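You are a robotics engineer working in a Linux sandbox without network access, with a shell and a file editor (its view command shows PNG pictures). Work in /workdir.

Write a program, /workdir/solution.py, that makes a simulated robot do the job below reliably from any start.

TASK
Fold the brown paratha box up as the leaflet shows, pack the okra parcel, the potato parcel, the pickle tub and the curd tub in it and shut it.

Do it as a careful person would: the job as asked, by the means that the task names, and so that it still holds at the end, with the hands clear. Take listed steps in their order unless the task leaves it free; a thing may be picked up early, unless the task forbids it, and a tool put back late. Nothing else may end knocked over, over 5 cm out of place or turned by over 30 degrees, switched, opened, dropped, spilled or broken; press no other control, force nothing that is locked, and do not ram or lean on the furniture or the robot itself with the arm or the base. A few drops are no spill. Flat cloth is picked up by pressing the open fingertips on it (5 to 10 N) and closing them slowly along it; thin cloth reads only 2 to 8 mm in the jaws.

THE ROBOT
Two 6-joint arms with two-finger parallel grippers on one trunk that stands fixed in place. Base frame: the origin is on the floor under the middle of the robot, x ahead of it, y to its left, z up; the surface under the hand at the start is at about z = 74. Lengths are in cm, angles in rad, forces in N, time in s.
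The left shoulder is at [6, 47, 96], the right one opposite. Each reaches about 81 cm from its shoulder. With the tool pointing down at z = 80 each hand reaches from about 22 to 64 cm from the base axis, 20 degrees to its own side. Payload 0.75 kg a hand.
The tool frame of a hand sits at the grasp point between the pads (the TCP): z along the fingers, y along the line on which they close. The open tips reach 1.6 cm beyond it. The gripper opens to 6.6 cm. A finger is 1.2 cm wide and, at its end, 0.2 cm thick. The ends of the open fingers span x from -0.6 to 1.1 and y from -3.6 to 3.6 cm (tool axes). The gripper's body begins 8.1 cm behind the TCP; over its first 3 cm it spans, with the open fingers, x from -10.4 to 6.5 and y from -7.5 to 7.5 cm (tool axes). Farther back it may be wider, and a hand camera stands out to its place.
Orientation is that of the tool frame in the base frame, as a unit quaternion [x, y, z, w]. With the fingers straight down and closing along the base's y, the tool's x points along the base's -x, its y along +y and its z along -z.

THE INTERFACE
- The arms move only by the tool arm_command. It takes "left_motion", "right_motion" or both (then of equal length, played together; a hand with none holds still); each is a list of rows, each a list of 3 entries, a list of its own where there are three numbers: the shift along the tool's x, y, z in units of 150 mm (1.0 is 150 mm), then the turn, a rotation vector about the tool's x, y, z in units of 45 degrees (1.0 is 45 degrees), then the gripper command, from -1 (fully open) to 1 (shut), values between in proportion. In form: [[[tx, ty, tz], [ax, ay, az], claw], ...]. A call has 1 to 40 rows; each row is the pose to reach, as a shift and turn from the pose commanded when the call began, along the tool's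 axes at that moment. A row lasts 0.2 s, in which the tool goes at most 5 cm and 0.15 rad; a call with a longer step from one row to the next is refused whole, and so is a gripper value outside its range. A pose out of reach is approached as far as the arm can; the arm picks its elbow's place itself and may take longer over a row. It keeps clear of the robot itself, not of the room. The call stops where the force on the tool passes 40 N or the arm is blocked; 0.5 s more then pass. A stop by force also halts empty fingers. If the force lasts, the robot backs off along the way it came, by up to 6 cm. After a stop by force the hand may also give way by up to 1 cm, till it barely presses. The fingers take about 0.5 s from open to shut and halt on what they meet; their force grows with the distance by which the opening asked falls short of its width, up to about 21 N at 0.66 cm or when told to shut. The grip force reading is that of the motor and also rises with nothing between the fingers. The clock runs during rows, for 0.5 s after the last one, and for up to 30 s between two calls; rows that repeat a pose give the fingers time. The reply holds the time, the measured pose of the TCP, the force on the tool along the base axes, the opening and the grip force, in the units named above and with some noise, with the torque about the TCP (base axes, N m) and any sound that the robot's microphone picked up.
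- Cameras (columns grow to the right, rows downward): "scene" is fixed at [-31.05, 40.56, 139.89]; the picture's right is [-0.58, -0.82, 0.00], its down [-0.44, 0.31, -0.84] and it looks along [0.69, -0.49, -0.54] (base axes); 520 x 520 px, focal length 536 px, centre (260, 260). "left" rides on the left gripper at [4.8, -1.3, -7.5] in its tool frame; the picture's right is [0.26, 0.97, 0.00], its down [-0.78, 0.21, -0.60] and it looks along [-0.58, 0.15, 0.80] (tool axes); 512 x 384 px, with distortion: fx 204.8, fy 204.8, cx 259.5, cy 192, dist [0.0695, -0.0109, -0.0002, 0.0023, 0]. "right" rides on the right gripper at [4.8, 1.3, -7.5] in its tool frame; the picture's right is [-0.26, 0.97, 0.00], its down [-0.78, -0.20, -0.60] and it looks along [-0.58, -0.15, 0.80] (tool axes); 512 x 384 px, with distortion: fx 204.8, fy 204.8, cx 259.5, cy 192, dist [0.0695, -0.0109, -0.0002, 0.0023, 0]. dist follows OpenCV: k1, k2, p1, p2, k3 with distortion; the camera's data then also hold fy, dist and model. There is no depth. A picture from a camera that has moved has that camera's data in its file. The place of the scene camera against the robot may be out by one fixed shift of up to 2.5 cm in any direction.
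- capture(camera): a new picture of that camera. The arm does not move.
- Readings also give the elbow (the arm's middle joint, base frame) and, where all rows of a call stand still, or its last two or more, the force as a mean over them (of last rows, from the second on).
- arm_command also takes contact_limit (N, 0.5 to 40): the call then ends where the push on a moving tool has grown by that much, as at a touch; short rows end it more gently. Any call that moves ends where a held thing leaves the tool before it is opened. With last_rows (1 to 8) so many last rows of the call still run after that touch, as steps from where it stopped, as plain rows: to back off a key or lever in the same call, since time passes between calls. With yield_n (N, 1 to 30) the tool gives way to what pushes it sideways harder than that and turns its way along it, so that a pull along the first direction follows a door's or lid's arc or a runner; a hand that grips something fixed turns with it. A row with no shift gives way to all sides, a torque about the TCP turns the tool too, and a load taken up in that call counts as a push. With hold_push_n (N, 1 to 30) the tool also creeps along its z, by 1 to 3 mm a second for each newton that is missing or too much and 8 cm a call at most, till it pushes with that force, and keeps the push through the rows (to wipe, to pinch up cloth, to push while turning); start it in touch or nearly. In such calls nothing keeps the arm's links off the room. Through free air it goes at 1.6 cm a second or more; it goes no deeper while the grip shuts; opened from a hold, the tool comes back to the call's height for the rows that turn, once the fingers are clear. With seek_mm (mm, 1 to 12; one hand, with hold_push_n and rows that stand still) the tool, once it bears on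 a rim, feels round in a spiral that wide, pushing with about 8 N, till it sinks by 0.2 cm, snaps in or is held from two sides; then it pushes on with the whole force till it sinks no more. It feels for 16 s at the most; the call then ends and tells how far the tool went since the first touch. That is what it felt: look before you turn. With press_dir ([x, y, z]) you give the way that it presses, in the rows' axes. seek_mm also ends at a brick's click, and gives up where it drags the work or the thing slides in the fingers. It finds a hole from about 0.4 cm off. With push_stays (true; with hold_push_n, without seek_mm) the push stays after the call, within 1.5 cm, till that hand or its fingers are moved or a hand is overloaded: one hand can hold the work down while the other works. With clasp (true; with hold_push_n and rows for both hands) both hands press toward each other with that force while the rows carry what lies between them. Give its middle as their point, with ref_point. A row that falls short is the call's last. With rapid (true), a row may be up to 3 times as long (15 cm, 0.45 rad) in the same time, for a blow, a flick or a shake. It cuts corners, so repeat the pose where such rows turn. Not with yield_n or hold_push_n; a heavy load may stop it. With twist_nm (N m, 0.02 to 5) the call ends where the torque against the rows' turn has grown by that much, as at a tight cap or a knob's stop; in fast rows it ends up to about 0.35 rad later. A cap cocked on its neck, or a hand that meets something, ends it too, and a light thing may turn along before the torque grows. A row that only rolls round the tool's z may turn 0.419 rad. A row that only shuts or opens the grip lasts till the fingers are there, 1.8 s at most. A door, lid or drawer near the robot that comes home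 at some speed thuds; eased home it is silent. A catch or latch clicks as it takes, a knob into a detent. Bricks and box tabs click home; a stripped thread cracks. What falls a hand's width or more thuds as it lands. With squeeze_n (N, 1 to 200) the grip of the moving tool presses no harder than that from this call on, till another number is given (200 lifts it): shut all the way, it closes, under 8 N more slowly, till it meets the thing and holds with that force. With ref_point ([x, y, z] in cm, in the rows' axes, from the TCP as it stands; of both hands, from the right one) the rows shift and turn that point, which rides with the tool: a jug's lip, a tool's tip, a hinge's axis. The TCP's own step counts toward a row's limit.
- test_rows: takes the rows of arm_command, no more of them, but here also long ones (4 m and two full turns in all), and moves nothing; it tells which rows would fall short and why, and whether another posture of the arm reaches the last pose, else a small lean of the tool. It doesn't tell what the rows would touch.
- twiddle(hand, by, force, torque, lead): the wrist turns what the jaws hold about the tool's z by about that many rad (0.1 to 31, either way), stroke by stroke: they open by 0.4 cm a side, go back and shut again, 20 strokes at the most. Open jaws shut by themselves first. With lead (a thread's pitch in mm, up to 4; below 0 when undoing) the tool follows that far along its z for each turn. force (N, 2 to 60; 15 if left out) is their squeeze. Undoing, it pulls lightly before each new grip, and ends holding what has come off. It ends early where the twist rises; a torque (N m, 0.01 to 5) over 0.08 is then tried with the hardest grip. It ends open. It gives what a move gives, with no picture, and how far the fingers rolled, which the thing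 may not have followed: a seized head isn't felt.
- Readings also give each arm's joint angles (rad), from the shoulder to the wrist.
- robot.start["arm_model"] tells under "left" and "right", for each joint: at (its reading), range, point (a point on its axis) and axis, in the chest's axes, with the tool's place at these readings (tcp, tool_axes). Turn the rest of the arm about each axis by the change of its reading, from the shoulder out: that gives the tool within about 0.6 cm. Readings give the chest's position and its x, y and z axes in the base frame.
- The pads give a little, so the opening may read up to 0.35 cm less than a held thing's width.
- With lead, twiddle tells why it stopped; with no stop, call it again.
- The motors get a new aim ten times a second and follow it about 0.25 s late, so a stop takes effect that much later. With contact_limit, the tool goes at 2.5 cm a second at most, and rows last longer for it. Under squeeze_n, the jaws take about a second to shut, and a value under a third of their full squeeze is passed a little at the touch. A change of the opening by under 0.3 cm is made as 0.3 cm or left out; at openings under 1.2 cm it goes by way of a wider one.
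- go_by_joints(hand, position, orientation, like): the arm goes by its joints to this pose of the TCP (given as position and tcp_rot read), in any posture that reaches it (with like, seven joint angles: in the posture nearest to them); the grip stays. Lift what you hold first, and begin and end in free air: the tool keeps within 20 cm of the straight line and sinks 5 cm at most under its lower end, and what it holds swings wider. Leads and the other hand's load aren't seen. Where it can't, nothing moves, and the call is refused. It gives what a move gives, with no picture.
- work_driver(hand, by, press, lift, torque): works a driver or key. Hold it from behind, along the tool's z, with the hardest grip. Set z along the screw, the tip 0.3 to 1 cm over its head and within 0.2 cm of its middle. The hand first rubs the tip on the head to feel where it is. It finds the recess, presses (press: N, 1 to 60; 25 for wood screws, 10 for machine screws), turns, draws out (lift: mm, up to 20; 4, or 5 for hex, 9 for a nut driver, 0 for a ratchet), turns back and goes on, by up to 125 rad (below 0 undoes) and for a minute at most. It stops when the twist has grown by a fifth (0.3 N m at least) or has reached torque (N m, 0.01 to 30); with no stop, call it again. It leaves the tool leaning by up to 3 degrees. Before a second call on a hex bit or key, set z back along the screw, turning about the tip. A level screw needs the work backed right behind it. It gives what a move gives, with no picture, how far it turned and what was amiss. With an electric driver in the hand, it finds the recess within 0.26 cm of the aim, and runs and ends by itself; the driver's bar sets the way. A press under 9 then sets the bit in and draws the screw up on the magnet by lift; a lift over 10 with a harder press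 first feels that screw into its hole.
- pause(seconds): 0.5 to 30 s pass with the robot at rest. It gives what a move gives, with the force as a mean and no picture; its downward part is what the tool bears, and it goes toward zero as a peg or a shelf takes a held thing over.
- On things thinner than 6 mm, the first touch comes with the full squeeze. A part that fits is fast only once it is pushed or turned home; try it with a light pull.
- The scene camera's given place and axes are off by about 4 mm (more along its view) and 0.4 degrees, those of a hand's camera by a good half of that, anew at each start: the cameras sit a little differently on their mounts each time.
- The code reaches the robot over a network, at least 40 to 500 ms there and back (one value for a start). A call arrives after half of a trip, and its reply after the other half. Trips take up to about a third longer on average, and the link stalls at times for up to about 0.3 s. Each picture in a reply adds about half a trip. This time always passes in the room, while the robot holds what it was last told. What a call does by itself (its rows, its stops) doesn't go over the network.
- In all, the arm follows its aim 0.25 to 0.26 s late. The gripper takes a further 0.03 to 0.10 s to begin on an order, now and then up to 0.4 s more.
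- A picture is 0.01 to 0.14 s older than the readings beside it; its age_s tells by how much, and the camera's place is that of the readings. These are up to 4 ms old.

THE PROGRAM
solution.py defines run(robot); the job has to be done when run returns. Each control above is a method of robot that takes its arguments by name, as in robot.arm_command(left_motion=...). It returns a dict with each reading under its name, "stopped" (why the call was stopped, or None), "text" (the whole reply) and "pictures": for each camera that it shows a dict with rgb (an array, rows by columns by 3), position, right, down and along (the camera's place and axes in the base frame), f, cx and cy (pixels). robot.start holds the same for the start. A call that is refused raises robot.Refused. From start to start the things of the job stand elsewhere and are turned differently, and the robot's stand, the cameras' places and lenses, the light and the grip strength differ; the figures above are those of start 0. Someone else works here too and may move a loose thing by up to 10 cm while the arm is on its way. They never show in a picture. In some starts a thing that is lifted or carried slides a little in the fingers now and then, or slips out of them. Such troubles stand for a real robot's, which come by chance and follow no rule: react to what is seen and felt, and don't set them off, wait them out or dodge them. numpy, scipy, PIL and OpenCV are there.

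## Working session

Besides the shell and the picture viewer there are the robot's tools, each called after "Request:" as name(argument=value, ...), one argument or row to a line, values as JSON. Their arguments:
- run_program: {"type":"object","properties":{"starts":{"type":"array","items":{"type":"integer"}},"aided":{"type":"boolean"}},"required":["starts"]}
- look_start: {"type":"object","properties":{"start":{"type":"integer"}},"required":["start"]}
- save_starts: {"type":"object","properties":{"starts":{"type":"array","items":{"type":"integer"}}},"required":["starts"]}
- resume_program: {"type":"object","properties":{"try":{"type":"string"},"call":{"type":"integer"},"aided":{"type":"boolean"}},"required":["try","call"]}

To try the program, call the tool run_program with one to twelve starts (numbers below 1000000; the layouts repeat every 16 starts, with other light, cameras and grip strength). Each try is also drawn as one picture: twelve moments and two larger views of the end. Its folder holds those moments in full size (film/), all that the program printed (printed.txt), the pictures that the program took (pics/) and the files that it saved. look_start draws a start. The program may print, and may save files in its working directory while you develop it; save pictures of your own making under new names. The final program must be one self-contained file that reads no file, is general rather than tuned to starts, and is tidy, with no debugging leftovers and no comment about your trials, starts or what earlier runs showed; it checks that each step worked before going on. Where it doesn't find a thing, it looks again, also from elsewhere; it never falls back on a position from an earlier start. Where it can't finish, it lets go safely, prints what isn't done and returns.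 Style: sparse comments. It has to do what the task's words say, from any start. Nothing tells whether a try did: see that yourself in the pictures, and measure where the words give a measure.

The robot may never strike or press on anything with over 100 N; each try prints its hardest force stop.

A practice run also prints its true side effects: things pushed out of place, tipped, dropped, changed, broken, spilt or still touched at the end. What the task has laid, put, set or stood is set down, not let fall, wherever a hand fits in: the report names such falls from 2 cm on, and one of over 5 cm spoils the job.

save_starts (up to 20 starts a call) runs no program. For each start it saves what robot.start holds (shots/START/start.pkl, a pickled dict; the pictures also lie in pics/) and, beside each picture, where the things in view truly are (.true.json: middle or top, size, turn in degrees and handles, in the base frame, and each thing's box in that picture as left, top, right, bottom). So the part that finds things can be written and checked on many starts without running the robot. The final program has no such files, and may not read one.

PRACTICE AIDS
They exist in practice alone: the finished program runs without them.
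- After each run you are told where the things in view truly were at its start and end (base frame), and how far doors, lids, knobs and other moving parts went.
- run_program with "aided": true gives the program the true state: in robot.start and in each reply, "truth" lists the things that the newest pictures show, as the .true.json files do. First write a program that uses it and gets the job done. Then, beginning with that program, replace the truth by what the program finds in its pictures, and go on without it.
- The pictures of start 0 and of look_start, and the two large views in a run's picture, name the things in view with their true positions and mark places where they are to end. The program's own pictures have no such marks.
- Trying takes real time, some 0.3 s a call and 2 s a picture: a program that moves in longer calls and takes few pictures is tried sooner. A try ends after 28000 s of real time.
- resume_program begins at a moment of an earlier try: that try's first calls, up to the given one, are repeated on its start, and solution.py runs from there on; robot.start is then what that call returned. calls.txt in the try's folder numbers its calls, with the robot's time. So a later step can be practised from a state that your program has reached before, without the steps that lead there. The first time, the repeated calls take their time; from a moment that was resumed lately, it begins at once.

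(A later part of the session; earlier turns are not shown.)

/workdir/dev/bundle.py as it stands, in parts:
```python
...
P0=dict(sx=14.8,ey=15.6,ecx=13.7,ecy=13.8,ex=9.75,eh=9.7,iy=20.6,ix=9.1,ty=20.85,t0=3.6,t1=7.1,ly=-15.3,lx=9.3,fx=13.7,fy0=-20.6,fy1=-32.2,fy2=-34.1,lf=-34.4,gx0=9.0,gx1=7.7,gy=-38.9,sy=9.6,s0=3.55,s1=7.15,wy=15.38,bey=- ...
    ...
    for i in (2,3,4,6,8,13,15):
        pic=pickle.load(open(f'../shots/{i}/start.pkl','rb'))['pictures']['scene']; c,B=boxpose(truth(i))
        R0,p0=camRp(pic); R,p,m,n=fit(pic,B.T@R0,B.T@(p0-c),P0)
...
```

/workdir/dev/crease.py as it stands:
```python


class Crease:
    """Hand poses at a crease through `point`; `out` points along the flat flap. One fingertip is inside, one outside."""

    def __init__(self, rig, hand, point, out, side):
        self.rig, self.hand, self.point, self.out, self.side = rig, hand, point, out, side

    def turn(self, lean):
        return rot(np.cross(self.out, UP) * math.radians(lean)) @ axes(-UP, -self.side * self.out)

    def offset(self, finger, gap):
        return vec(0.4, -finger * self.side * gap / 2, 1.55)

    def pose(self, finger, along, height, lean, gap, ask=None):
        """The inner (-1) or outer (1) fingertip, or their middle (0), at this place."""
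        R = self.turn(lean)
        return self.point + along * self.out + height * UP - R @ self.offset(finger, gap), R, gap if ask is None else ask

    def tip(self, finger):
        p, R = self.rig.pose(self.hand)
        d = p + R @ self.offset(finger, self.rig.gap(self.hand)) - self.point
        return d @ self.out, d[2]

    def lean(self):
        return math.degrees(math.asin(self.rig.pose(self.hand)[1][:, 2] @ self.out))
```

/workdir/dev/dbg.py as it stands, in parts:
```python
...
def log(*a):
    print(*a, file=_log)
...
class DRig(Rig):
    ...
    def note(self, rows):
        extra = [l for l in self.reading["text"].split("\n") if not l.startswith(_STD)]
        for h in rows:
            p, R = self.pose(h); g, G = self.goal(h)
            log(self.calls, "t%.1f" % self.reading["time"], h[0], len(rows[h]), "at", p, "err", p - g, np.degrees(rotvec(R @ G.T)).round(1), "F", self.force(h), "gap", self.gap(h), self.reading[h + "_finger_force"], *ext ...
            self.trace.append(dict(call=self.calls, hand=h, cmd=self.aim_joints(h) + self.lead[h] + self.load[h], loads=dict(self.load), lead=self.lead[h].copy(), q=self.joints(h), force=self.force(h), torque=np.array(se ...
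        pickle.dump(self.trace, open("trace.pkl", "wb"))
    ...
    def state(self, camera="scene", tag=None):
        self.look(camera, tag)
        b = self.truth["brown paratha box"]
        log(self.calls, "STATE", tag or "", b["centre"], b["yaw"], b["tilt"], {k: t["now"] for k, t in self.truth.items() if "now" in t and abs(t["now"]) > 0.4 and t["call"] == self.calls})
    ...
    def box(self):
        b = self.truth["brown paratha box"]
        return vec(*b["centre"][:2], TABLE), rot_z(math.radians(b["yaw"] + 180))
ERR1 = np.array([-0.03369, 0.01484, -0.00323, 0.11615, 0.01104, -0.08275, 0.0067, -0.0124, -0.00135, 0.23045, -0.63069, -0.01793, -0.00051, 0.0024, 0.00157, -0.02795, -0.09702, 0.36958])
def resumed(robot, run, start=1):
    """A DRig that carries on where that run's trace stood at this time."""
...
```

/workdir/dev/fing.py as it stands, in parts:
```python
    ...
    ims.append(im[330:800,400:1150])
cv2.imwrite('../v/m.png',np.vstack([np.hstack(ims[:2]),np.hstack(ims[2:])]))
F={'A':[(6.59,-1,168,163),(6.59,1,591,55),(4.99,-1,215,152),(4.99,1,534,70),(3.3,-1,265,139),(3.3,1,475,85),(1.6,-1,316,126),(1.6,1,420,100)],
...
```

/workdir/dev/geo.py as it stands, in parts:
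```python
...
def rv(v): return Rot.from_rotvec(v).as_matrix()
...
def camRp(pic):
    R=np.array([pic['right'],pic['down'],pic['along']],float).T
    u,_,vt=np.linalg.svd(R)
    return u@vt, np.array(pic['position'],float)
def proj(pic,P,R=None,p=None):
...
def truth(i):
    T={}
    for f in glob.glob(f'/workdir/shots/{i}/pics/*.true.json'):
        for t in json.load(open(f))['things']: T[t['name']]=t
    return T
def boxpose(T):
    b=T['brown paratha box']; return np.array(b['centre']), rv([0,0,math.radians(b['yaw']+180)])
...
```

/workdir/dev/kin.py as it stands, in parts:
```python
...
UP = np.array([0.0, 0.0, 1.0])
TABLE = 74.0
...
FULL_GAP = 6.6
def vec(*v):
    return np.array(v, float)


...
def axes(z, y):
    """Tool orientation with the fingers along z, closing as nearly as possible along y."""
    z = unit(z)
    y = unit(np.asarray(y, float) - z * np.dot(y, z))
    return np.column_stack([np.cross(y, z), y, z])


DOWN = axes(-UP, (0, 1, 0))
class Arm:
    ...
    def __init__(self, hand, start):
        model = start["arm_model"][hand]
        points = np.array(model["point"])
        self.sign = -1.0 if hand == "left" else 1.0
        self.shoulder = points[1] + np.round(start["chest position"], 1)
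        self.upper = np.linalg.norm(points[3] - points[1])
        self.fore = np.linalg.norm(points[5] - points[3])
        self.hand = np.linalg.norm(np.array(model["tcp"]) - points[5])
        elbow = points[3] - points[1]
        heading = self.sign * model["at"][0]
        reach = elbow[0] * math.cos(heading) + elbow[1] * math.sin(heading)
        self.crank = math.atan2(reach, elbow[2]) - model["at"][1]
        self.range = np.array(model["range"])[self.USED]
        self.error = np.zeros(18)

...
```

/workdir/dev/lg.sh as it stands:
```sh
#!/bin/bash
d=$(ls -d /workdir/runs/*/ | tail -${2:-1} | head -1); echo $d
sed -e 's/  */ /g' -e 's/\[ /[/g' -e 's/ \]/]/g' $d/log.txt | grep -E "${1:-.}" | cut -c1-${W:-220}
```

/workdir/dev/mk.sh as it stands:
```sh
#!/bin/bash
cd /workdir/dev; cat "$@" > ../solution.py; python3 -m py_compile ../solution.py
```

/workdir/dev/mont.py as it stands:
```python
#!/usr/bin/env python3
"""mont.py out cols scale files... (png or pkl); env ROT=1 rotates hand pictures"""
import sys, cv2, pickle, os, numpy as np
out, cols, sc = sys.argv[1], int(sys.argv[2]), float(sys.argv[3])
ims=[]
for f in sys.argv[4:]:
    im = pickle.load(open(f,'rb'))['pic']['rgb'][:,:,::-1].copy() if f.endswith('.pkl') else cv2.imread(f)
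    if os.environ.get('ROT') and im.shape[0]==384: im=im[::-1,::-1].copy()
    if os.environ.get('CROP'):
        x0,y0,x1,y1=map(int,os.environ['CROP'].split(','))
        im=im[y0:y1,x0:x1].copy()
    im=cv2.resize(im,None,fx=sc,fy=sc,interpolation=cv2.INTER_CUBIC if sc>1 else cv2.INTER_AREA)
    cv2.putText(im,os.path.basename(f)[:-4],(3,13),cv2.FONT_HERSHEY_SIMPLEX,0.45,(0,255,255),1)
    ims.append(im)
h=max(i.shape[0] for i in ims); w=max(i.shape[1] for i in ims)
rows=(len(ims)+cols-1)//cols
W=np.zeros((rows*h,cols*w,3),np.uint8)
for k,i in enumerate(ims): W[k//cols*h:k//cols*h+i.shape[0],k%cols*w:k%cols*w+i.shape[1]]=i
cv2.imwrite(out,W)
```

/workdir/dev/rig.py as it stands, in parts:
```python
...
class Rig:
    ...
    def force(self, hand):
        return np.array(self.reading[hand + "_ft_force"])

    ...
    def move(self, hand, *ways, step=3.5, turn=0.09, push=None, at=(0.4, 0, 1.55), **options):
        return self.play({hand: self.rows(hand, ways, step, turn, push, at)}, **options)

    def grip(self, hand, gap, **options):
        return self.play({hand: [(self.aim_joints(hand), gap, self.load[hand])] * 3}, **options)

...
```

```bash
cd /workdir; dev/lg.sh
```

```text
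/workdir/runs/024_start1/
resume keys ["right joints allow a turn about the tool's z of", 'truth'] []
resumed at 49
50 STATE [29.9, -31.0, 74.1] -173.0 0 {'left side': 57.1}
51 t85.6 r 1 at [39.82 -33.65 82.02] err [-0.34 -0.28 -0.53] [-0.6 0.7 0.6] F [4. 1.8 -2.9] gap 4.16 0.1 | [29.9, -31.0, 74.1] -173.0 0 ls=57
52 t86.5 r 1 at [39.75 -33.65 78.75] err [-0.41 -0.28 -0.3] [-0.4 0.1 0.6] F [0.4 -0.7 1.1] gap 4.16 0.2 | [29.9, -31.0, 74.1] -173.0 0 ls=54
53 t88.2 r 5 at [40.01 -33.67 76.33] err [-0.65 -0.37 -0.72] [-0.8 0.9 0.8] F [-2.8 -1.5 4.] gap 4.96 0.1 | [30.2, -30.9, 74.2] -173.0 0 ls=12
54 t89.7 r 3 at [40.17 -33.63 75.78] err [-0.99 -0.39 0.03] [-0.7 1.1 0.8] F [0.1 1. 4.2] gap 6.14 0.0 stopped in row 3 (right hand): the force on the tool passed its limit at 40 N (the readings are from after the stop);
55 t91.3 r 3 at [40.32 -33.54 75.76] err [-0.84 -0.29 0.01] [-0.3 0.8 -0.7] F [-1. 0.4 4.3] gap 6.14 0.0 stopped in row 3 (right hand): the force on the tool passed its limit at 40 N (the readings are from after the stop
56 STATE [31.0, -30.6, 74.1] -174.0 0 {'left back ear': 1.3}
57 t94.6 r 12 at [39.91 -33.49 83.32] err [-0.26 -0.13 -0.23] [-0.3 0.6 1.1] F [-0.4 -0.4 -3.8] gap 4.35 0.1 | [30.9, -30.6, 74.1] -174.0 0 lbe=1 ls=18
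58 STATE [30.9, -30.6, 74.1] -174.0 0 {'left side': 18.1, 'left back ear': 1.3}
```

```bash
cd /workdir/dev
cat > top.py <<'EOF'
from geo import *
S=3.0
ims=[]
out=[(0,-38.94),(7.7,-38.94),(9.24,-34.04),(13.76,-32.2),(13.76,-20.6),(10.5,-16),(14.8,-15.4),(14.8,15.7),(9.24,15.7),(9.24,20.8),(0,20.8)]
out=out+[(-x,y) for x,y in out[::-1]]
for i in range(16):
    T=truth(i); im=np.full((int(100*S),int(140*S),3),255,np.uint8)
    px=lambda P:np.array([[ (55-p[1])*S,(90-p[0])*S] for p in P]).astype(np.int32)
    c,B=boxpose(T)
    cv2.fillPoly(im,[px([c+B@[x,y,0] for x,y in out])],(90,150,200))
    cv2.polylines(im,[px([c+B@[x,y,0] for x,y in [(9.6,9.9),(9.6,-9.9),(-9.6,-9.9),(-9.6,9.9)]])],True,(0,0,0))
    s=pickle.load(open(f'../shots/{i}/start.pkl','rb'))
    for name,col in (('order tray',(150,150,150)),('leaflet',(200,200,0)),('okra parcel',(0,160,0)),('potato parcel',(0,120,255)),('pickle tub',(0,0,200)),('curd tub',(240,240,240))):
        if name in T:
            t=T[name]; R=rv([0,0,math.radians(t['yaw'])]); a,b=np.array(t['size'][:2])/2
            cv2.fillPoly(im,[px([np.array(t['centre'])+R@[x,y,0] for x,y in [(a,b),(a,-b),(-a,-b),(-a,b)]])],col)
    for y in (47,-47):
        for r in (60,70): cv2.circle(im,tuple(px([(6,y)])[0].tolist()),int(r*S),(255,0,0) if y>0 else (0,0,255),1)
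    cv2.line(im,*map(tuple,px([(17,55),(17,-85)]).tolist()),(0,0,0))
    cv2.putText(im,str(i),(3,15),0,.6,(0,0,0),2)
    print(i,[k for k in T if 'box' not in k and 'parcel' not in k and 'tub' not in k],T['leaflet']['centre'] if 'leaflet' in T else None,T['leaflet']['yaw'] if 'leaflet' in T else None, T['order tray']['centre'],T['order tray']['yaw'],T['order tray']['size'], s['chest position'])
    ims.append(im)
cv2.imwrite('../v/m.png',np.vstack([np.hstack(ims[k:k+4]) for k in range(0,16,4)]))
EOF
python top.py
```

```text
0 ['order tray'] None None [46.1, 19.8, 74.6] -123.0 [15.0, 25.0, 1.3] [-0.0, -0.01, 95.99]
1 ['order tray', 'leaflet'] [65.2, -33.4, 87.3] -88.0 [40.3, 8.3, 74.6] 134.0 [15.0, 25.0, 1.3] [0.02, 0.0, 96.0]
2 ['order tray'] None None [38.9, 3.9, 74.6] 100.0 [15.0, 25.0, 1.3] [-0.0, -0.0, 96.01]
3 ['order tray'] None None [38.1, 7.3, 74.6] 25.0 [15.0, 25.0, 1.3] [-0.0, -0.01, 96.0]
4 ['order tray'] None None [58.4, 12.2, 74.6] 149.0 [15.0, 25.0, 1.3] [-0.01, 0.01, 95.98]
5 ['order tray'] None None [52.2, 8.6, 74.6] 137.0 [15.0, 25.0, 1.3] [-0.01, 0.01, 96.0]
6 ['order tray'] None None [45.5, 25.0, 74.6] -137.0 [15.0, 25.0, 1.3] [-0.0, 0.01, 96.0]
7 ['order tray'] None None [45.2, 10.5, 74.6] 180.0 [15.0, 25.0, 1.3] [-0.0, 0.01, 95.99]
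8 ['order tray'] None None [51.7, 18.7, 74.8] 147.0 [15.0, 25.0, 1.3] [-0.02, -0.0, 96.0]
9 ['order tray', 'leaflet'] [64.8, -31.6, 87.3] -88.0 [45.6, 9.0, 74.6] 111.0 [15.0, 25.0, 1.3] [-0.01, 0.01, 95.98]
10 ['order tray', 'leaflet'] [64.9, -34.0, 87.3] -104.0 [45.5, 11.6, 74.6] -101.0 [15.0, 25.0, 1.3] [0.03, 0.01, 96.01]Traceback (most recent call last):
  File "/workdir/dev/top.py", line 21, in <module>
    print(i,[k for k in T if 'box' not in k and 'parcel' not in k and 'tub' not in k],T['leaflet']['centre'] if 'leaflet' in T else None,T['leaflet']['yaw'] if 'leaflet' in T else None, T['order tray']['centre'],T['order tray']['yaw'],T['order tray']['size'], s['chest position'])
                                                                                                                                                                                          ~^^^^^^^^^^^^^^
KeyError: 'order tray'
```

View /workdir/v/m.png

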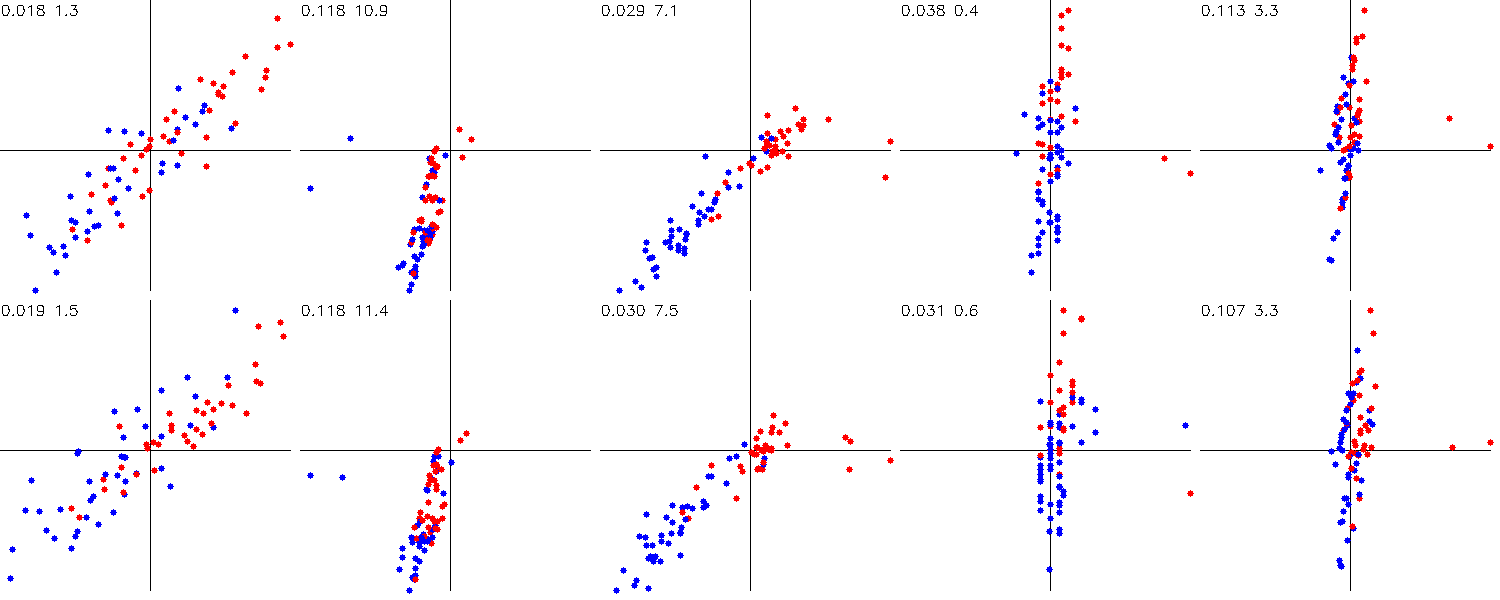

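```bash
cd /workdir/dev; sed -i '/print(i,/d' top.py; python top.py; cd ..; dev/mont.py v/m2.png 4 0.72 $(for i in $(seq 0 15); do ls shots/$i/pics/*scene.png; done)
```

```text
(no output)
```

View /workdir/v/m.png

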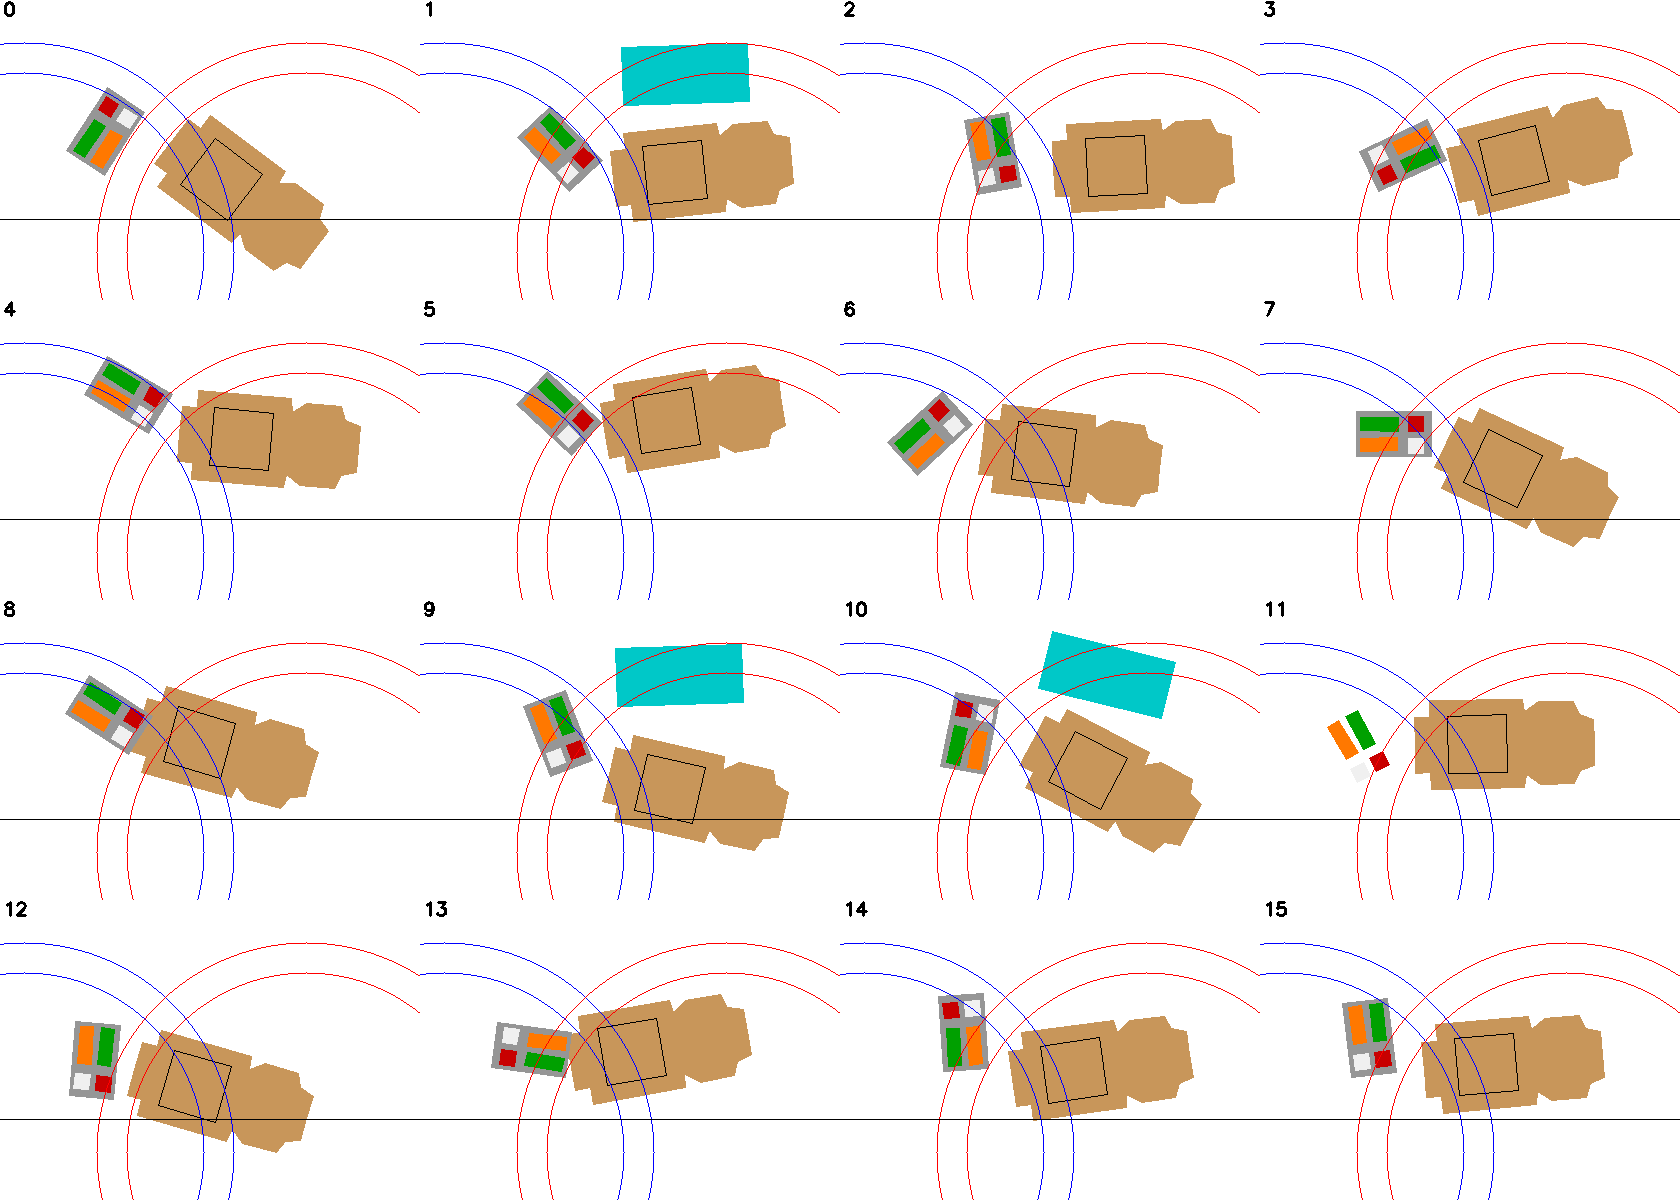

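View /workdir/v/m2.png

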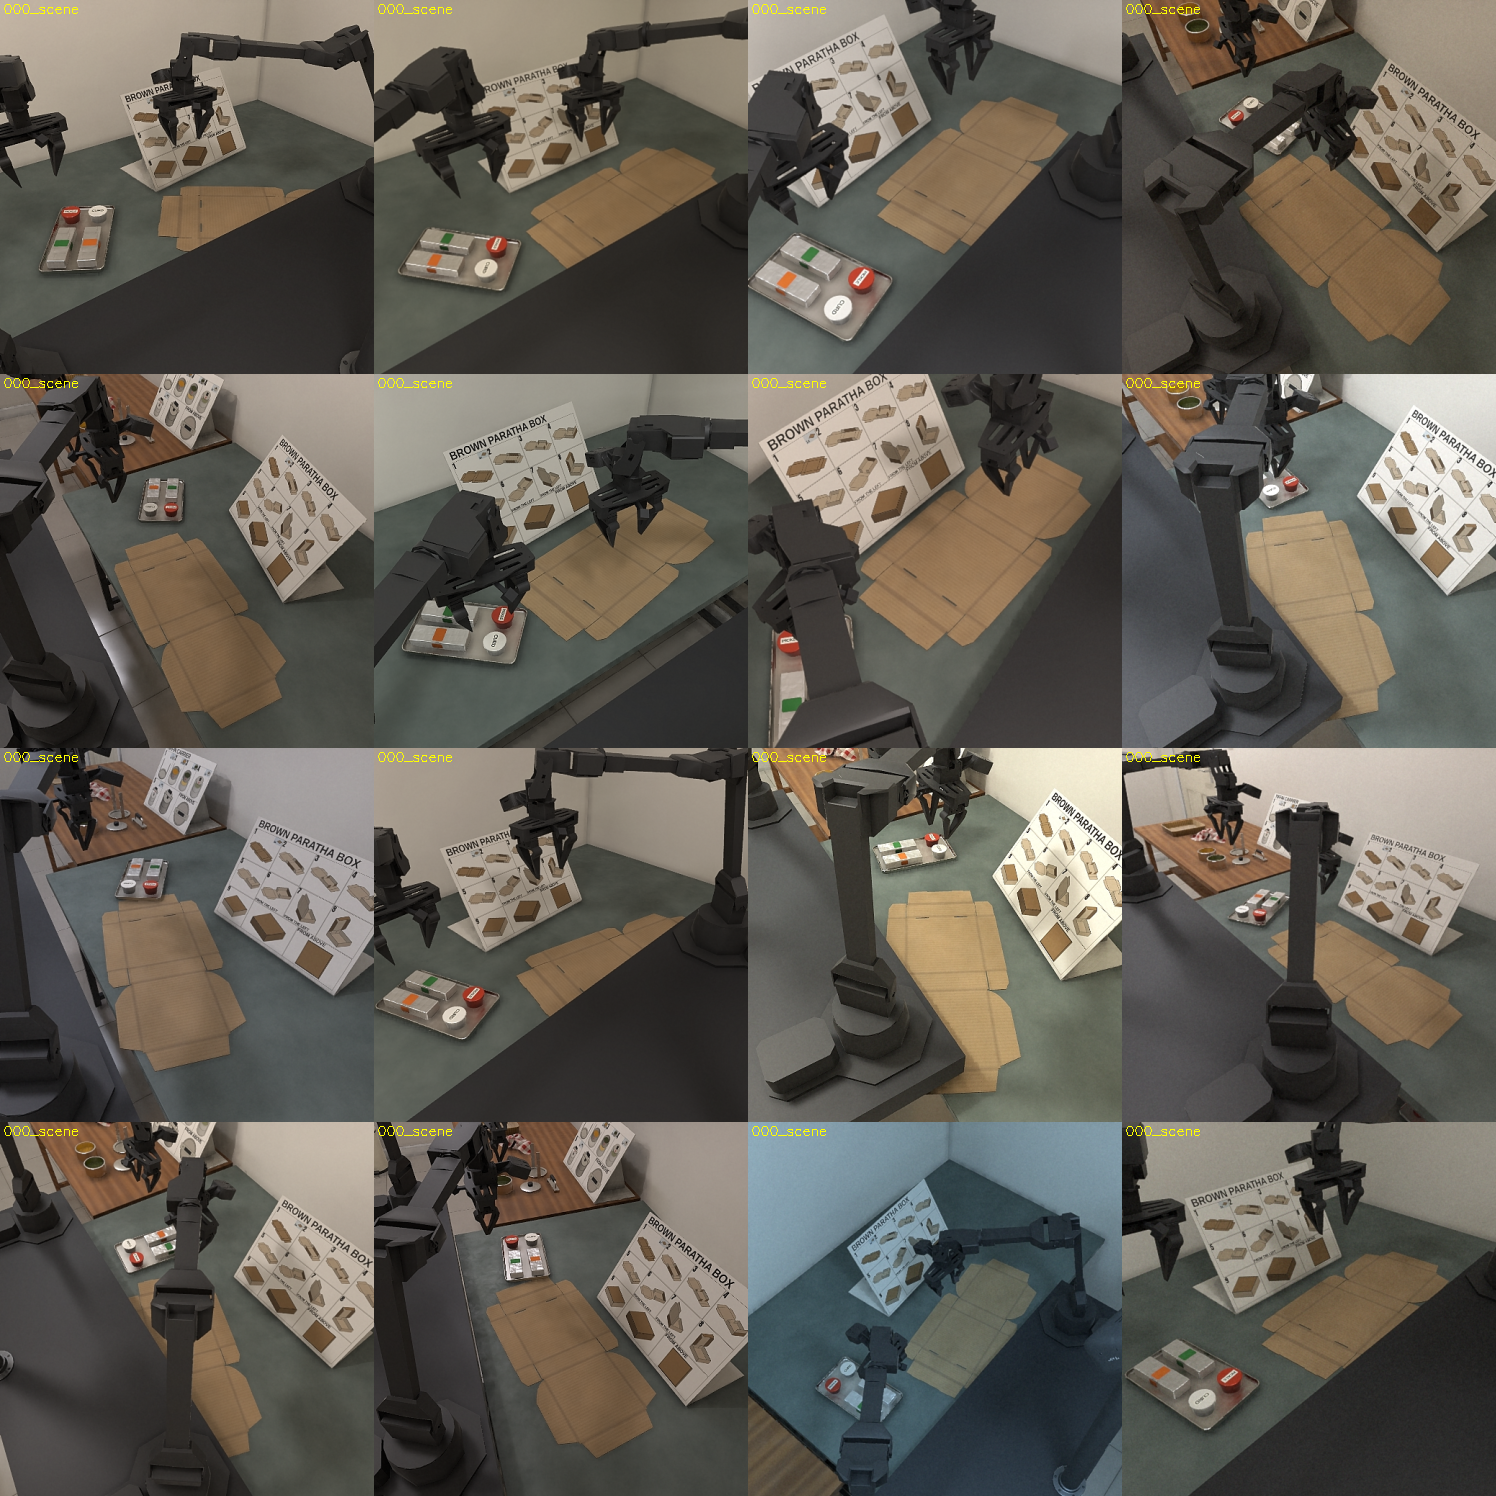

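```bash
cd /workdir; cat > dev/e11.py <<'EOF'
def run(robot):
    r = resumed(robot, "023_start1"); h = "right"
    r.arms[h].error = ERR1
    c, B = r.box()
    n = B[:, 0]
    k = Crease(r, h, c + 9.6 * n - 4 * B[:, 1], n, 1)
    def held(a):
        R = k.turn(a)
        return k.point + 0.1 * UP - R[:, 2] * 0.3 - R @ k.offset(0, 0), R, 0
    for i in range(3):
        r.move(h, held(20), push=-3 * UP)
        for j in range(2 if i == 0 else 0):
            r.reading = r.robot.pause(seconds=30); r.note({h: []})
        r.move(h, held(-25), push=-3 * UP)
    r.move(h, held(0))
    r.move(h, (*held(0)[:2], 6.4))
    p, S = r.pose(h)
    r.move(h, (p + UP * 8, S))
    r.state("scene")
EOF
cd dev; ./mk.sh kin.py rig.py crease.py dbg.py e11.py
```

```text
(no output)
```

Request:
resume_program(
  try="023_start1",
  call=43,
  aided=true,
)

```text
start 1: the program ran to its end; ended at 157 s after 12 calls; force stops 0; side effects: none; picture: runs/025_start1/film.png
truly, at the start (base frame, cm): brown paratha box middle [32.5, -30.1, 74.1], turned -174.0 degrees; okra parcel middle [46.1, 9.1, 75.6], turned 133.0 degrees; brown paratha box inside top [32.5, -30.2, 74.2], turned -174.0 degrees; potato parcel middle [41.4, 14.1, 75.6], turned 135.0 degrees; pickle tub middle [37.4, 0.5, 75.8], turned 134.0 degrees; curd tub middle [32.4, 5.7, 75.8], turned 134.0 degrees; brown paratha box left side middle [44.7, -28.9, 74.1], turned to 0.0 degrees (shut 90.0, open 0.0); brown paratha box front wall middle [31.2, -17.6, 74.1], turned to -0.0 degrees (shut 90.0, open 0.0); brown paratha box left front ear middle [43.3, -16.3, 74.1], turned to -0.0 degrees (shut 90.0, open 0.0); brown paratha box wall top middle [30.9, -14.8, 74.1], turned to -0.0 degrees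 (shut 90.0, open 0.0); brown paratha box inner wall middle [30.6, -12.0, 74.1], turned to -0.0 degrees (shut 90.0, open 0.0); brown paratha box back wall middle [33.8, -42.6, 74.1], turned to -0.0 degrees (shut 90.0, open 0.0); brown paratha box right side middle [20.4, -31.4, 74.1], turned to 0.0 degrees (shut 90.0, open 0.0); brown paratha box left back ear middle [45.9, -41.3, 74.1], turned to 0.0 degrees (shut 90.0, open 0.0); order tray middle [40.3, 8.3, 74.6], turned 134.0 degrees; leaflet middle [65.2, -33.4, 87.3], turned -88.0 degrees
truly, at the end (base frame, cm): brown paratha box middle [31.8, -30.9, 74.1], turned -174.0 degrees; okra parcel middle [46.1, 9.1, 75.6], turned 133.0 degrees; brown paratha box inside top [31.8, -31.0, 74.2], turned -174.0 degrees; potato parcel middle [41.4, 14.1, 75.6], turned 135.0 degrees; pickle tub middle [37.4, 0.5, 75.8], turned 134.0 degrees; curd tub middle [32.4, 5.7, 75.8], turned 134.0 degrees; brown paratha box left side middle [42.6, -29.7, 76.4], turned to 60.8 degrees (shut 90.0, open 0.0); brown paratha box left back ear middle [44.0, -42.1, 76.3], turned to 0.1 degrees (shut 90.0, open 0.0); brown paratha box back wall middle [33.2, -43.4, 74.1], turned to 0.0 degrees (shut 90.0, open 0.0); brown paratha box left front ear middle [41.2, -17.1, 76.3], turned to -0.1 degrees (shut 90.0, open 0.0); brown paratha box front wall middle [30.4, -18.4, 74.1], turned to 0.4 degrees (shut 90.0, open 0.0); leaflet middle [65.2, -33.4, 87.3], turned -88.0 degrees; brown paratha box wall top middle [30.1, -15.5, 74.1], turned to -0.0 degrees (shut 90.0, open 0.0); brown paratha box right side middle [19.7, -32.2, 74.1], turned to 0.2 degrees (shut 90.0, open 0.0); brown paratha box left lid wing middle [45.9, -54.6, 74.1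], turned to 0.3 degrees (shut 90.0, open 0.0); brown paratha box inner wall middle [29.8, -12.8, 74.2], turned to -0.0 degrees (shut 90.0, open 0.0)
truly, parts that move: brown paratha box left side turns from 90 (shut) to 0 (open) degrees: 0 at the start, 0 to 104 on the way, 60.8 at the end; brown paratha box front wall turns from 90 (shut) to 0 (open) degrees: -0 at the start, -0 to 0.4 on the way, 0.4 at the end; brown paratha box left front ear turns from 90 (shut) to 0 (open) degrees: -0 at the start, -0.1 to -0 on the way, -0.1 at the end; brown paratha box wall top turns from 90 (shut) to 0 (open) degrees: -0 at the start, -0.1 to -0 on the way, -0 at the end; brown paratha box inner wall turns from 90 (shut) to 0 (open) degrees: -0 at the start, -0.1 to -0 on the way, -0 at the end; brown paratha box back wall turns from 90 (shut) to 0 (open) degrees: -0 at the start, -0 to 0.3 on the way, 0 at the end; brown paratha box right side turns from 90 (shut) to 0 (open) degrees: 0 at the start, 0 to 0.2 on the way, 0.2 at the end; brown paratha box left back ear turns from 90 (shut) to 0 (open) degrees: 0 at the start, 0 to 0.1 on the way, 0.1 at the end
```

```bash
cd /workdir; dev/lg.sh
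```

```text
/workdir/runs/025_start1/
resume keys ["right joints allow a turn about the tool's z of", 'truth'] []
resumed at 43
44 t78.9 r 4 at [41.25 -32.49 76.12] err [0.06 0.46 0.28] [0.7 -0. -0.1] F [-0.9 1.3 5.3] gap 0.26 7.0 | [32.0, -30.3, 74.1] -174.0 0 ls=104
45 t109.6 r 0 at [41.16 -32.52 76.12] err [-0.04 0.42 0.28] [0.7 -0.2 0.4] F [1.8 0.8 1.5] gap 0.26 6.7 | [31.9, -30.3, 74.1] -174.0 0 ls=104
46 t140.2 r 0 at [41.15 -32.54 76.12] err [-0.05 0.4 0.28] [0.7 -0.1 0.4] F [0.3 0.3 1.2] gap 0.26 5.7 | [31.9, -30.3, 74.1] -174.0 0 ls=104
47 t142.8 r 9 at [42.45 -32.49 75.72] err [-0.15 0.3 -0.05] [0.4 0.5 0.2] F [-4. -1.5 3.3] gap 0.16 4.0 | [31.7, -30.5, 74.1] -174.0 0 ls=64
48 t145.4 r 9 at [41.11 -32.67 75.75] err [-0.08 0.27 -0.09] [0.5 0.2 -0.4] F [4.4 2.3 -0.8] gap 0.26 6.7 | [31.7, -30.5, 74.1] -174.0 0 ls=104
49 t147.9 r 9 at [42.4 -32.69 75.64] err [-0.2 0.1 -0.13] [0.4 0.7 0.1] F [-3.7 -1.8 1.9] gap 0.16 3.8 | [31.7, -30.8, 74.1] -174.0 0 ls=64
50 t150.4 r 9 at [41.15 -32.84 75.74] err [-0.04 0.1 -0.09] [0.2 0.6 -0.7] F [3.9 1. -1.4] gap 0.22 6.1 | [31.7, -30.8, 74.1] -174.0 0 ls=103
51 t152.9 r 9 at [42.42 -32.71 75.61] err [-0.19 0.09 -0.17] [0.6 0.7 0.2] F [-4.8 -1.9 1.5] gap 0.16 4.3 | [31.7, -30.9, 74.1] -174.0 0 ls=64
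52 t154.5 r 5 at [41.79 -32.74 75.76] err [-0.04 0.14 -0.19] [-0.1 0.3 0.] F [3.7 2.1 -1.6] gap 0.22 5.3 | [31.8, -30.9, 74.1] -174.0 0 ls=85
53 t155.8 r 1 at [41.79 -32.78 75.77] err [-0.03 0.1 -0.18] [-0.1 0. -0.1] F [4. 1.2 -2.4] gap 6.34 0.1 | [31.8, -30.9, 74.1] -174.0 0 ls=61
54 t157.1 r 3 at [41.83 -32.79 83.67] err [0.04 -0.01 -0.1] [-0.3 0.5 -0.1] F [0.1 0.2 -3.7] gap 6.34 0.1 | [31.8, -30.9, 74.1] -174.0 0 ls=61
55 STATE [31.8, -30.9, 74.1] -174.0 0 {'left side': 60.8}
```

```bash
cd /workdir/dev; cat > top2.py <<'EOF'
from geo import *
from bundle import fit,P0
S=3.4
ims=[]
for i in range(16):
    T=truth(i); c,B=boxpose(T)
    pic=pickle.load(open(f'../shots/{i}/start.pkl','rb'))['pictures']['scene']
    R0,p0=camRp(pic)
    Y,X=np.meshgrid(np.arange(40,-85,-1/S),np.arange(95,0,-1/S))
    uv=proj(pic,np.stack([X,Y,0*X+74],-1)).astype(np.float32)
    im=cv2.remap(pic['rgb'],uv[...,0],uv[...,1],cv2.INTER_LINEAR)[:,:,::-1].copy()
    im=(255*(im/255.)**.7).astype(np.uint8)
    for y in range(-80,41,20):
        u=int((40-y)*S); im[::4,u]=(0,255,255); cv2.putText(im,str(y),(u+2,318),0,0.35,(0,255,255),1)
    for x in range(10,91,10):
        v=int((95-x)*S); im[v,::4]=(0,255,255); cv2.putText(im,str(x),(2,v-2),0,0.35,(0,255,255),1)
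    px=lambda P:np.array([[ (40-p[1])*S,(95-p[0])*S] for p in P]).astype(np.int32)
    cv2.polylines(im,[px([c+B@[x,y,0] for x,y in [(9.6,9.9),(9.6,-9.9),(-9.6,-9.9),(-9.6,9.9)]])],True,(0,0,255))
    cv2.putText(im,str(i),(380,20),0,.7,(0,0,255),2)
    ims.append(im)
cv2.imwrite('../v/m.png',np.vstack([np.hstack(ims[k:k+4]) for k in range(0,16,4)]))
EOF
python top2.py
```

```text
(no output)
```

View /workdir/v/m.png

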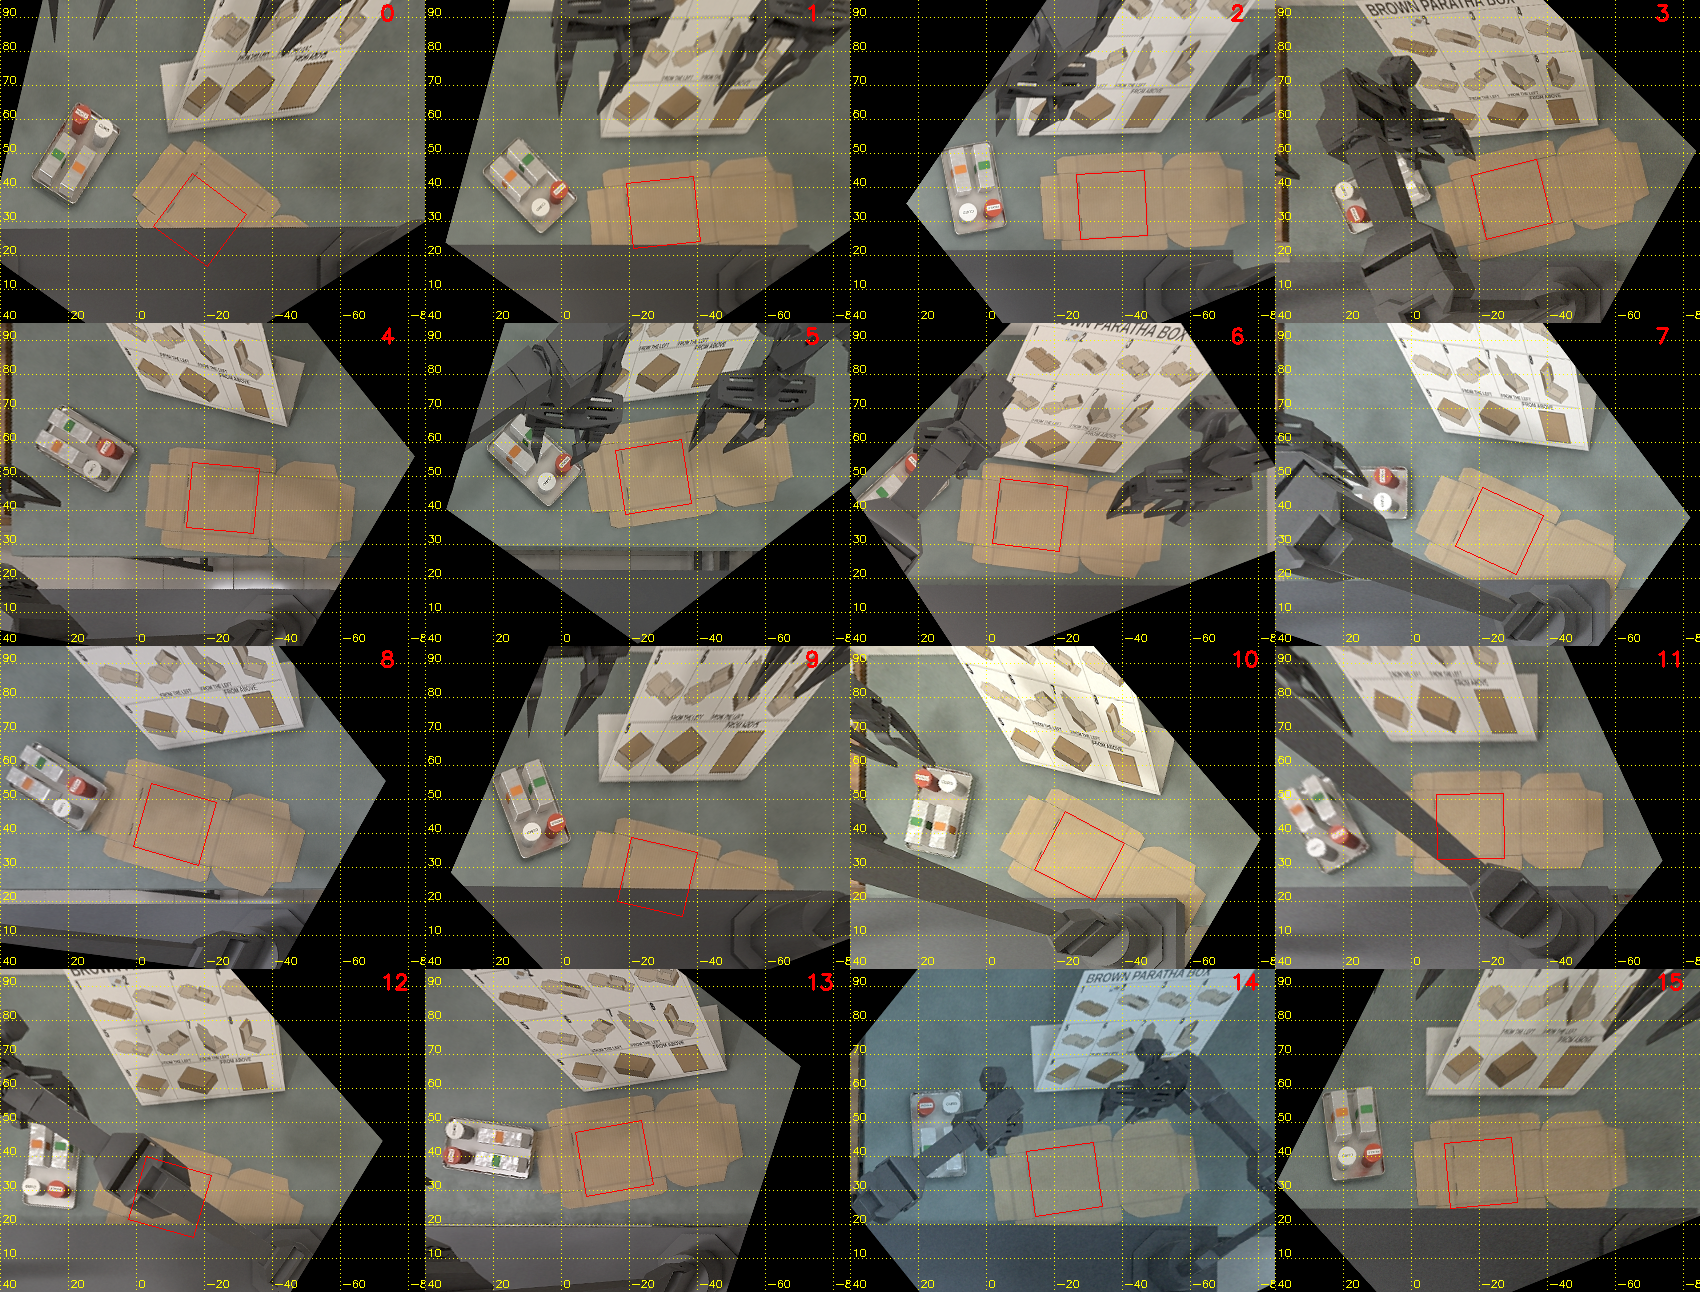

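```bash
cd /workdir
cat > dev/fold.py <<'EOF'


class Folder:
    """Folds flaps with one hand: one fingertip holds the card down, the other finger takes the flap's edge."""

    LEAN = 48

    def __init__(self, rig, hand):
        self.rig, self.hand = rig, hand

    def press_through(self, k, ways, want, **options):
        """Follows groups of waypoints while the inner fingertip keeps pressing with the wanted force."""
        rig, push = self.rig, want - 2 * UP
        for group in ways:
            rig.move(self.hand, *group, step=1.0, turn=0.06, push=push, at=k.offset(-1, rig.gap(self.hand)), **options)
            push = push + 0.4 * (want + rig.force(self.hand))
            k.note()

    def pinch_edge(self, k, width):
        rig, hand, gap = self.rig, self.hand, 6.4
        rig.move(hand, k.pose(1, width + 0.6, 3, -6, gap), k.pose(1, width + 0.6, 0.6, -6, gap), squeeze_n=200)
        rig.move(hand, k.pose(1, width + 0.6, -0.1, -6, gap), k.pose(1, width - 0.6, -0.1, -6, gap), step=0.4)
        k.note()
        k.point = k.point + (k.tip(1)[0] - width - 0.05) * k.out
        rig.move(hand, k.pose(1, width, 0, -2.2, gap), step=0.25, turn=0.04, push=-5 * UP)
        rig.move(hand, *[k.pose(1, width, 0, -2.2, gap)] * 2, push=-22 * UP, at=k.offset(-1, 2))
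        rig.grip(hand, gap - 1.1, squeeze_n=11)
        along, held = k.tip(-1)[0], rig.gap(hand)
        self.press_through(k, [[k.pose(-1, along, 0.17, lean, held, gap - 1.1)] for lean in (0, 8, 19)],
                           -24 * UP - 4 * k.out, squeeze_n=13)
        self.let_go(k)

    def let_go(self, k):
        rig, hand = self.rig, self.hand
        along, lean = k.tip(-1)[0], k.lean()
        rig.move(hand, k.pose(-1, along, 0.17, lean, FULL_GAP), k.pose(-1, along, 0.17, 0, FULL_GAP),
                 push=-10 * UP, at=k.offset(-1, FULL_GAP), squeeze_n=200)
        k.note()
        rig.move(hand, k.pose(-1, along, 7, 0, FULL_GAP))

    def stroke(self, k, width, rest, peak):
        rig, hand = self.rig, self.hand

        def edge(angle):
            a = math.radians(angle)
            return vec(width * math.cos(a) + 0.1 * math.sin(a), width * math.sin(a) - 0.1 * math.cos(a) - 0.07)

        inside = min(FULL_GAP - 0.35 - edge(rest)[0], 3.4)
        depth = edge(rest)[1]
        rig.move(hand, k.pose(-1, -inside, 6, 0, FULL_GAP), k.pose(-1, -inside, 1.0, 0, FULL_GAP), squeeze_n=200)
        rig.move(hand, k.pose(-1, -inside, 0.17, 0, FULL_GAP), step=0.4, push=-5 * UP)
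        rig.move(hand, *[k.pose(-1, -inside, 0.17, 0, FULL_GAP)] * 2, push=-22 * UP, at=k.offset(-1, FULL_GAP))
        k.note()
        ways = []
        for angle in np.arange(rest, min(peak, 90 + self.LEAN) + 1, 3.0):
            reach = edge(angle) + (inside, 0)
            span, slope = np.linalg.norm(reach), math.degrees(math.atan2(reach[1], reach[0]))
            lean = max(0.0, slope - math.degrees(math.asin(min(1, depth / span))))
            if lean > self.LEAN and angle - self.LEAN < 50:
                break
            lean = min(lean, self.LEAN)
            gap = span * math.cos(math.radians(slope - lean))
            ways.append(k.pose(-1, -inside, 0.17, lean, gap, gap - (1.0 if rest < 30 else 0.35)))
            reached = angle
        log("stroke", rest, "inside %.1f" % inside, "to", reached)
        rig.grip(hand, ways[0][2], squeeze_n=12)
        self.press_through(k, [ways[i:i + 5] for i in range(0, len(ways), 5)], -24 * UP - 4 * k.out, squeeze_n=15 if rest < 30 else 200)
        if reached < 130:
            return self.let_go(k)

        def over(angle, radius, lean, gap):
            a = math.radians(angle)
            return k.pose(1, radius * math.cos(a) + 0.1 * math.sin(a), 0.1 + radius * math.sin(a) - 0.1 * math.cos(a), lean, gap)

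        for angle, radius, lean, gap in ((140, 3.2, 32, 3.2), (145, 3.8, 20, 4.5), (155, 4.0, 10, 4.5), (peak, 4.0, 3, 4.5)):
            a = math.radians(angle)
            rig.move(hand, over(angle, radius, lean, gap), step=0.6, turn=0.06, push=0.42 * angle / radius * (-math.sin(a) * k.out + math.cos(a) * UP), at=k.offset(1, gap))
            k.note()
        rig.move(hand, over(140, 4.4, 3, 6), over(115, 4.8, 3, 6), over(105, 7, 3, 6), step=1.0)
        k.note()
EOF
cat >> dev/dbg.py <<'EOF'
def _crease_note(k):
    r = k.rig; c, B = r.box()
    off = (k.point - (c + B @ k.local)) @ k.out
    log("T", r.calls, vec(*k.tip(-1)) + (off, 0), vec(*k.tip(1)) + (off, 0), "lean %.1f" % k.lean(), "gap", r.gap(k.hand), r.reading[k.hand + "_finger_force"], "flap", r.truth.get(k.name, {}).get("now"), r.force(k.hand), "off %.2f" % off, r.truth["brown paratha box"]["yaw"])
Crease.note = _crease_note
def crease(r, name, local, out, side, h="right", look=True):
    if look: r.state(look if isinstance(look, str) else "scene")
    c, B = r.box()
    k = Crease(r, h, c + B @ vec(*local), B @ vec(*out), side); k.name, k.local = name, vec(*local)
    return k
EOF
cat > dev/e12.py <<'EOF'
def run(robot):
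    r = DRig(robot); h = "right"
    r.arms[h].error = ERR1
    r.move("left", ((25, 30, 105), DOWN))
    r.state("scene")
    c, B = r.box()
    def at(c, B, z):
        R = axes(-UP, B[:, 1])
        return c + B @ vec(0, -10, z) - R @ vec(0.4, 0, 1.55), R, 6.4
    r.move(h, at(c, B, 10), at(c, B, 1))
    r.move(h, at(c, B, 0.17), step=0.4, push=-8 * UP)
    r.move(h, at(vec(37.5, -29, TABLE), np.eye(3), 0.17), step=1.0, turn=0.03, push=-8 * UP)
    r.move(h, at(vec(37.5, -29, TABLE), np.eye(3), 6))
    F = Folder(r, h)
    a = ("left side", (9.6, 2, 0), (1, 0, 0), 1)
    F.pinch_edge(crease(r, *a), 5.19)
    for i in range(4):
        k = crease(r, *a)
        rest = r.truth["left side"]["now"]
        if rest > 80: break
        F.stroke(k, 5.19, rest, 166)
    r.state("scene")
EOF
cd dev; ./mk.sh kin.py rig.py crease.py fold.py dbg.py e12.py
```

```text
(no output)
```

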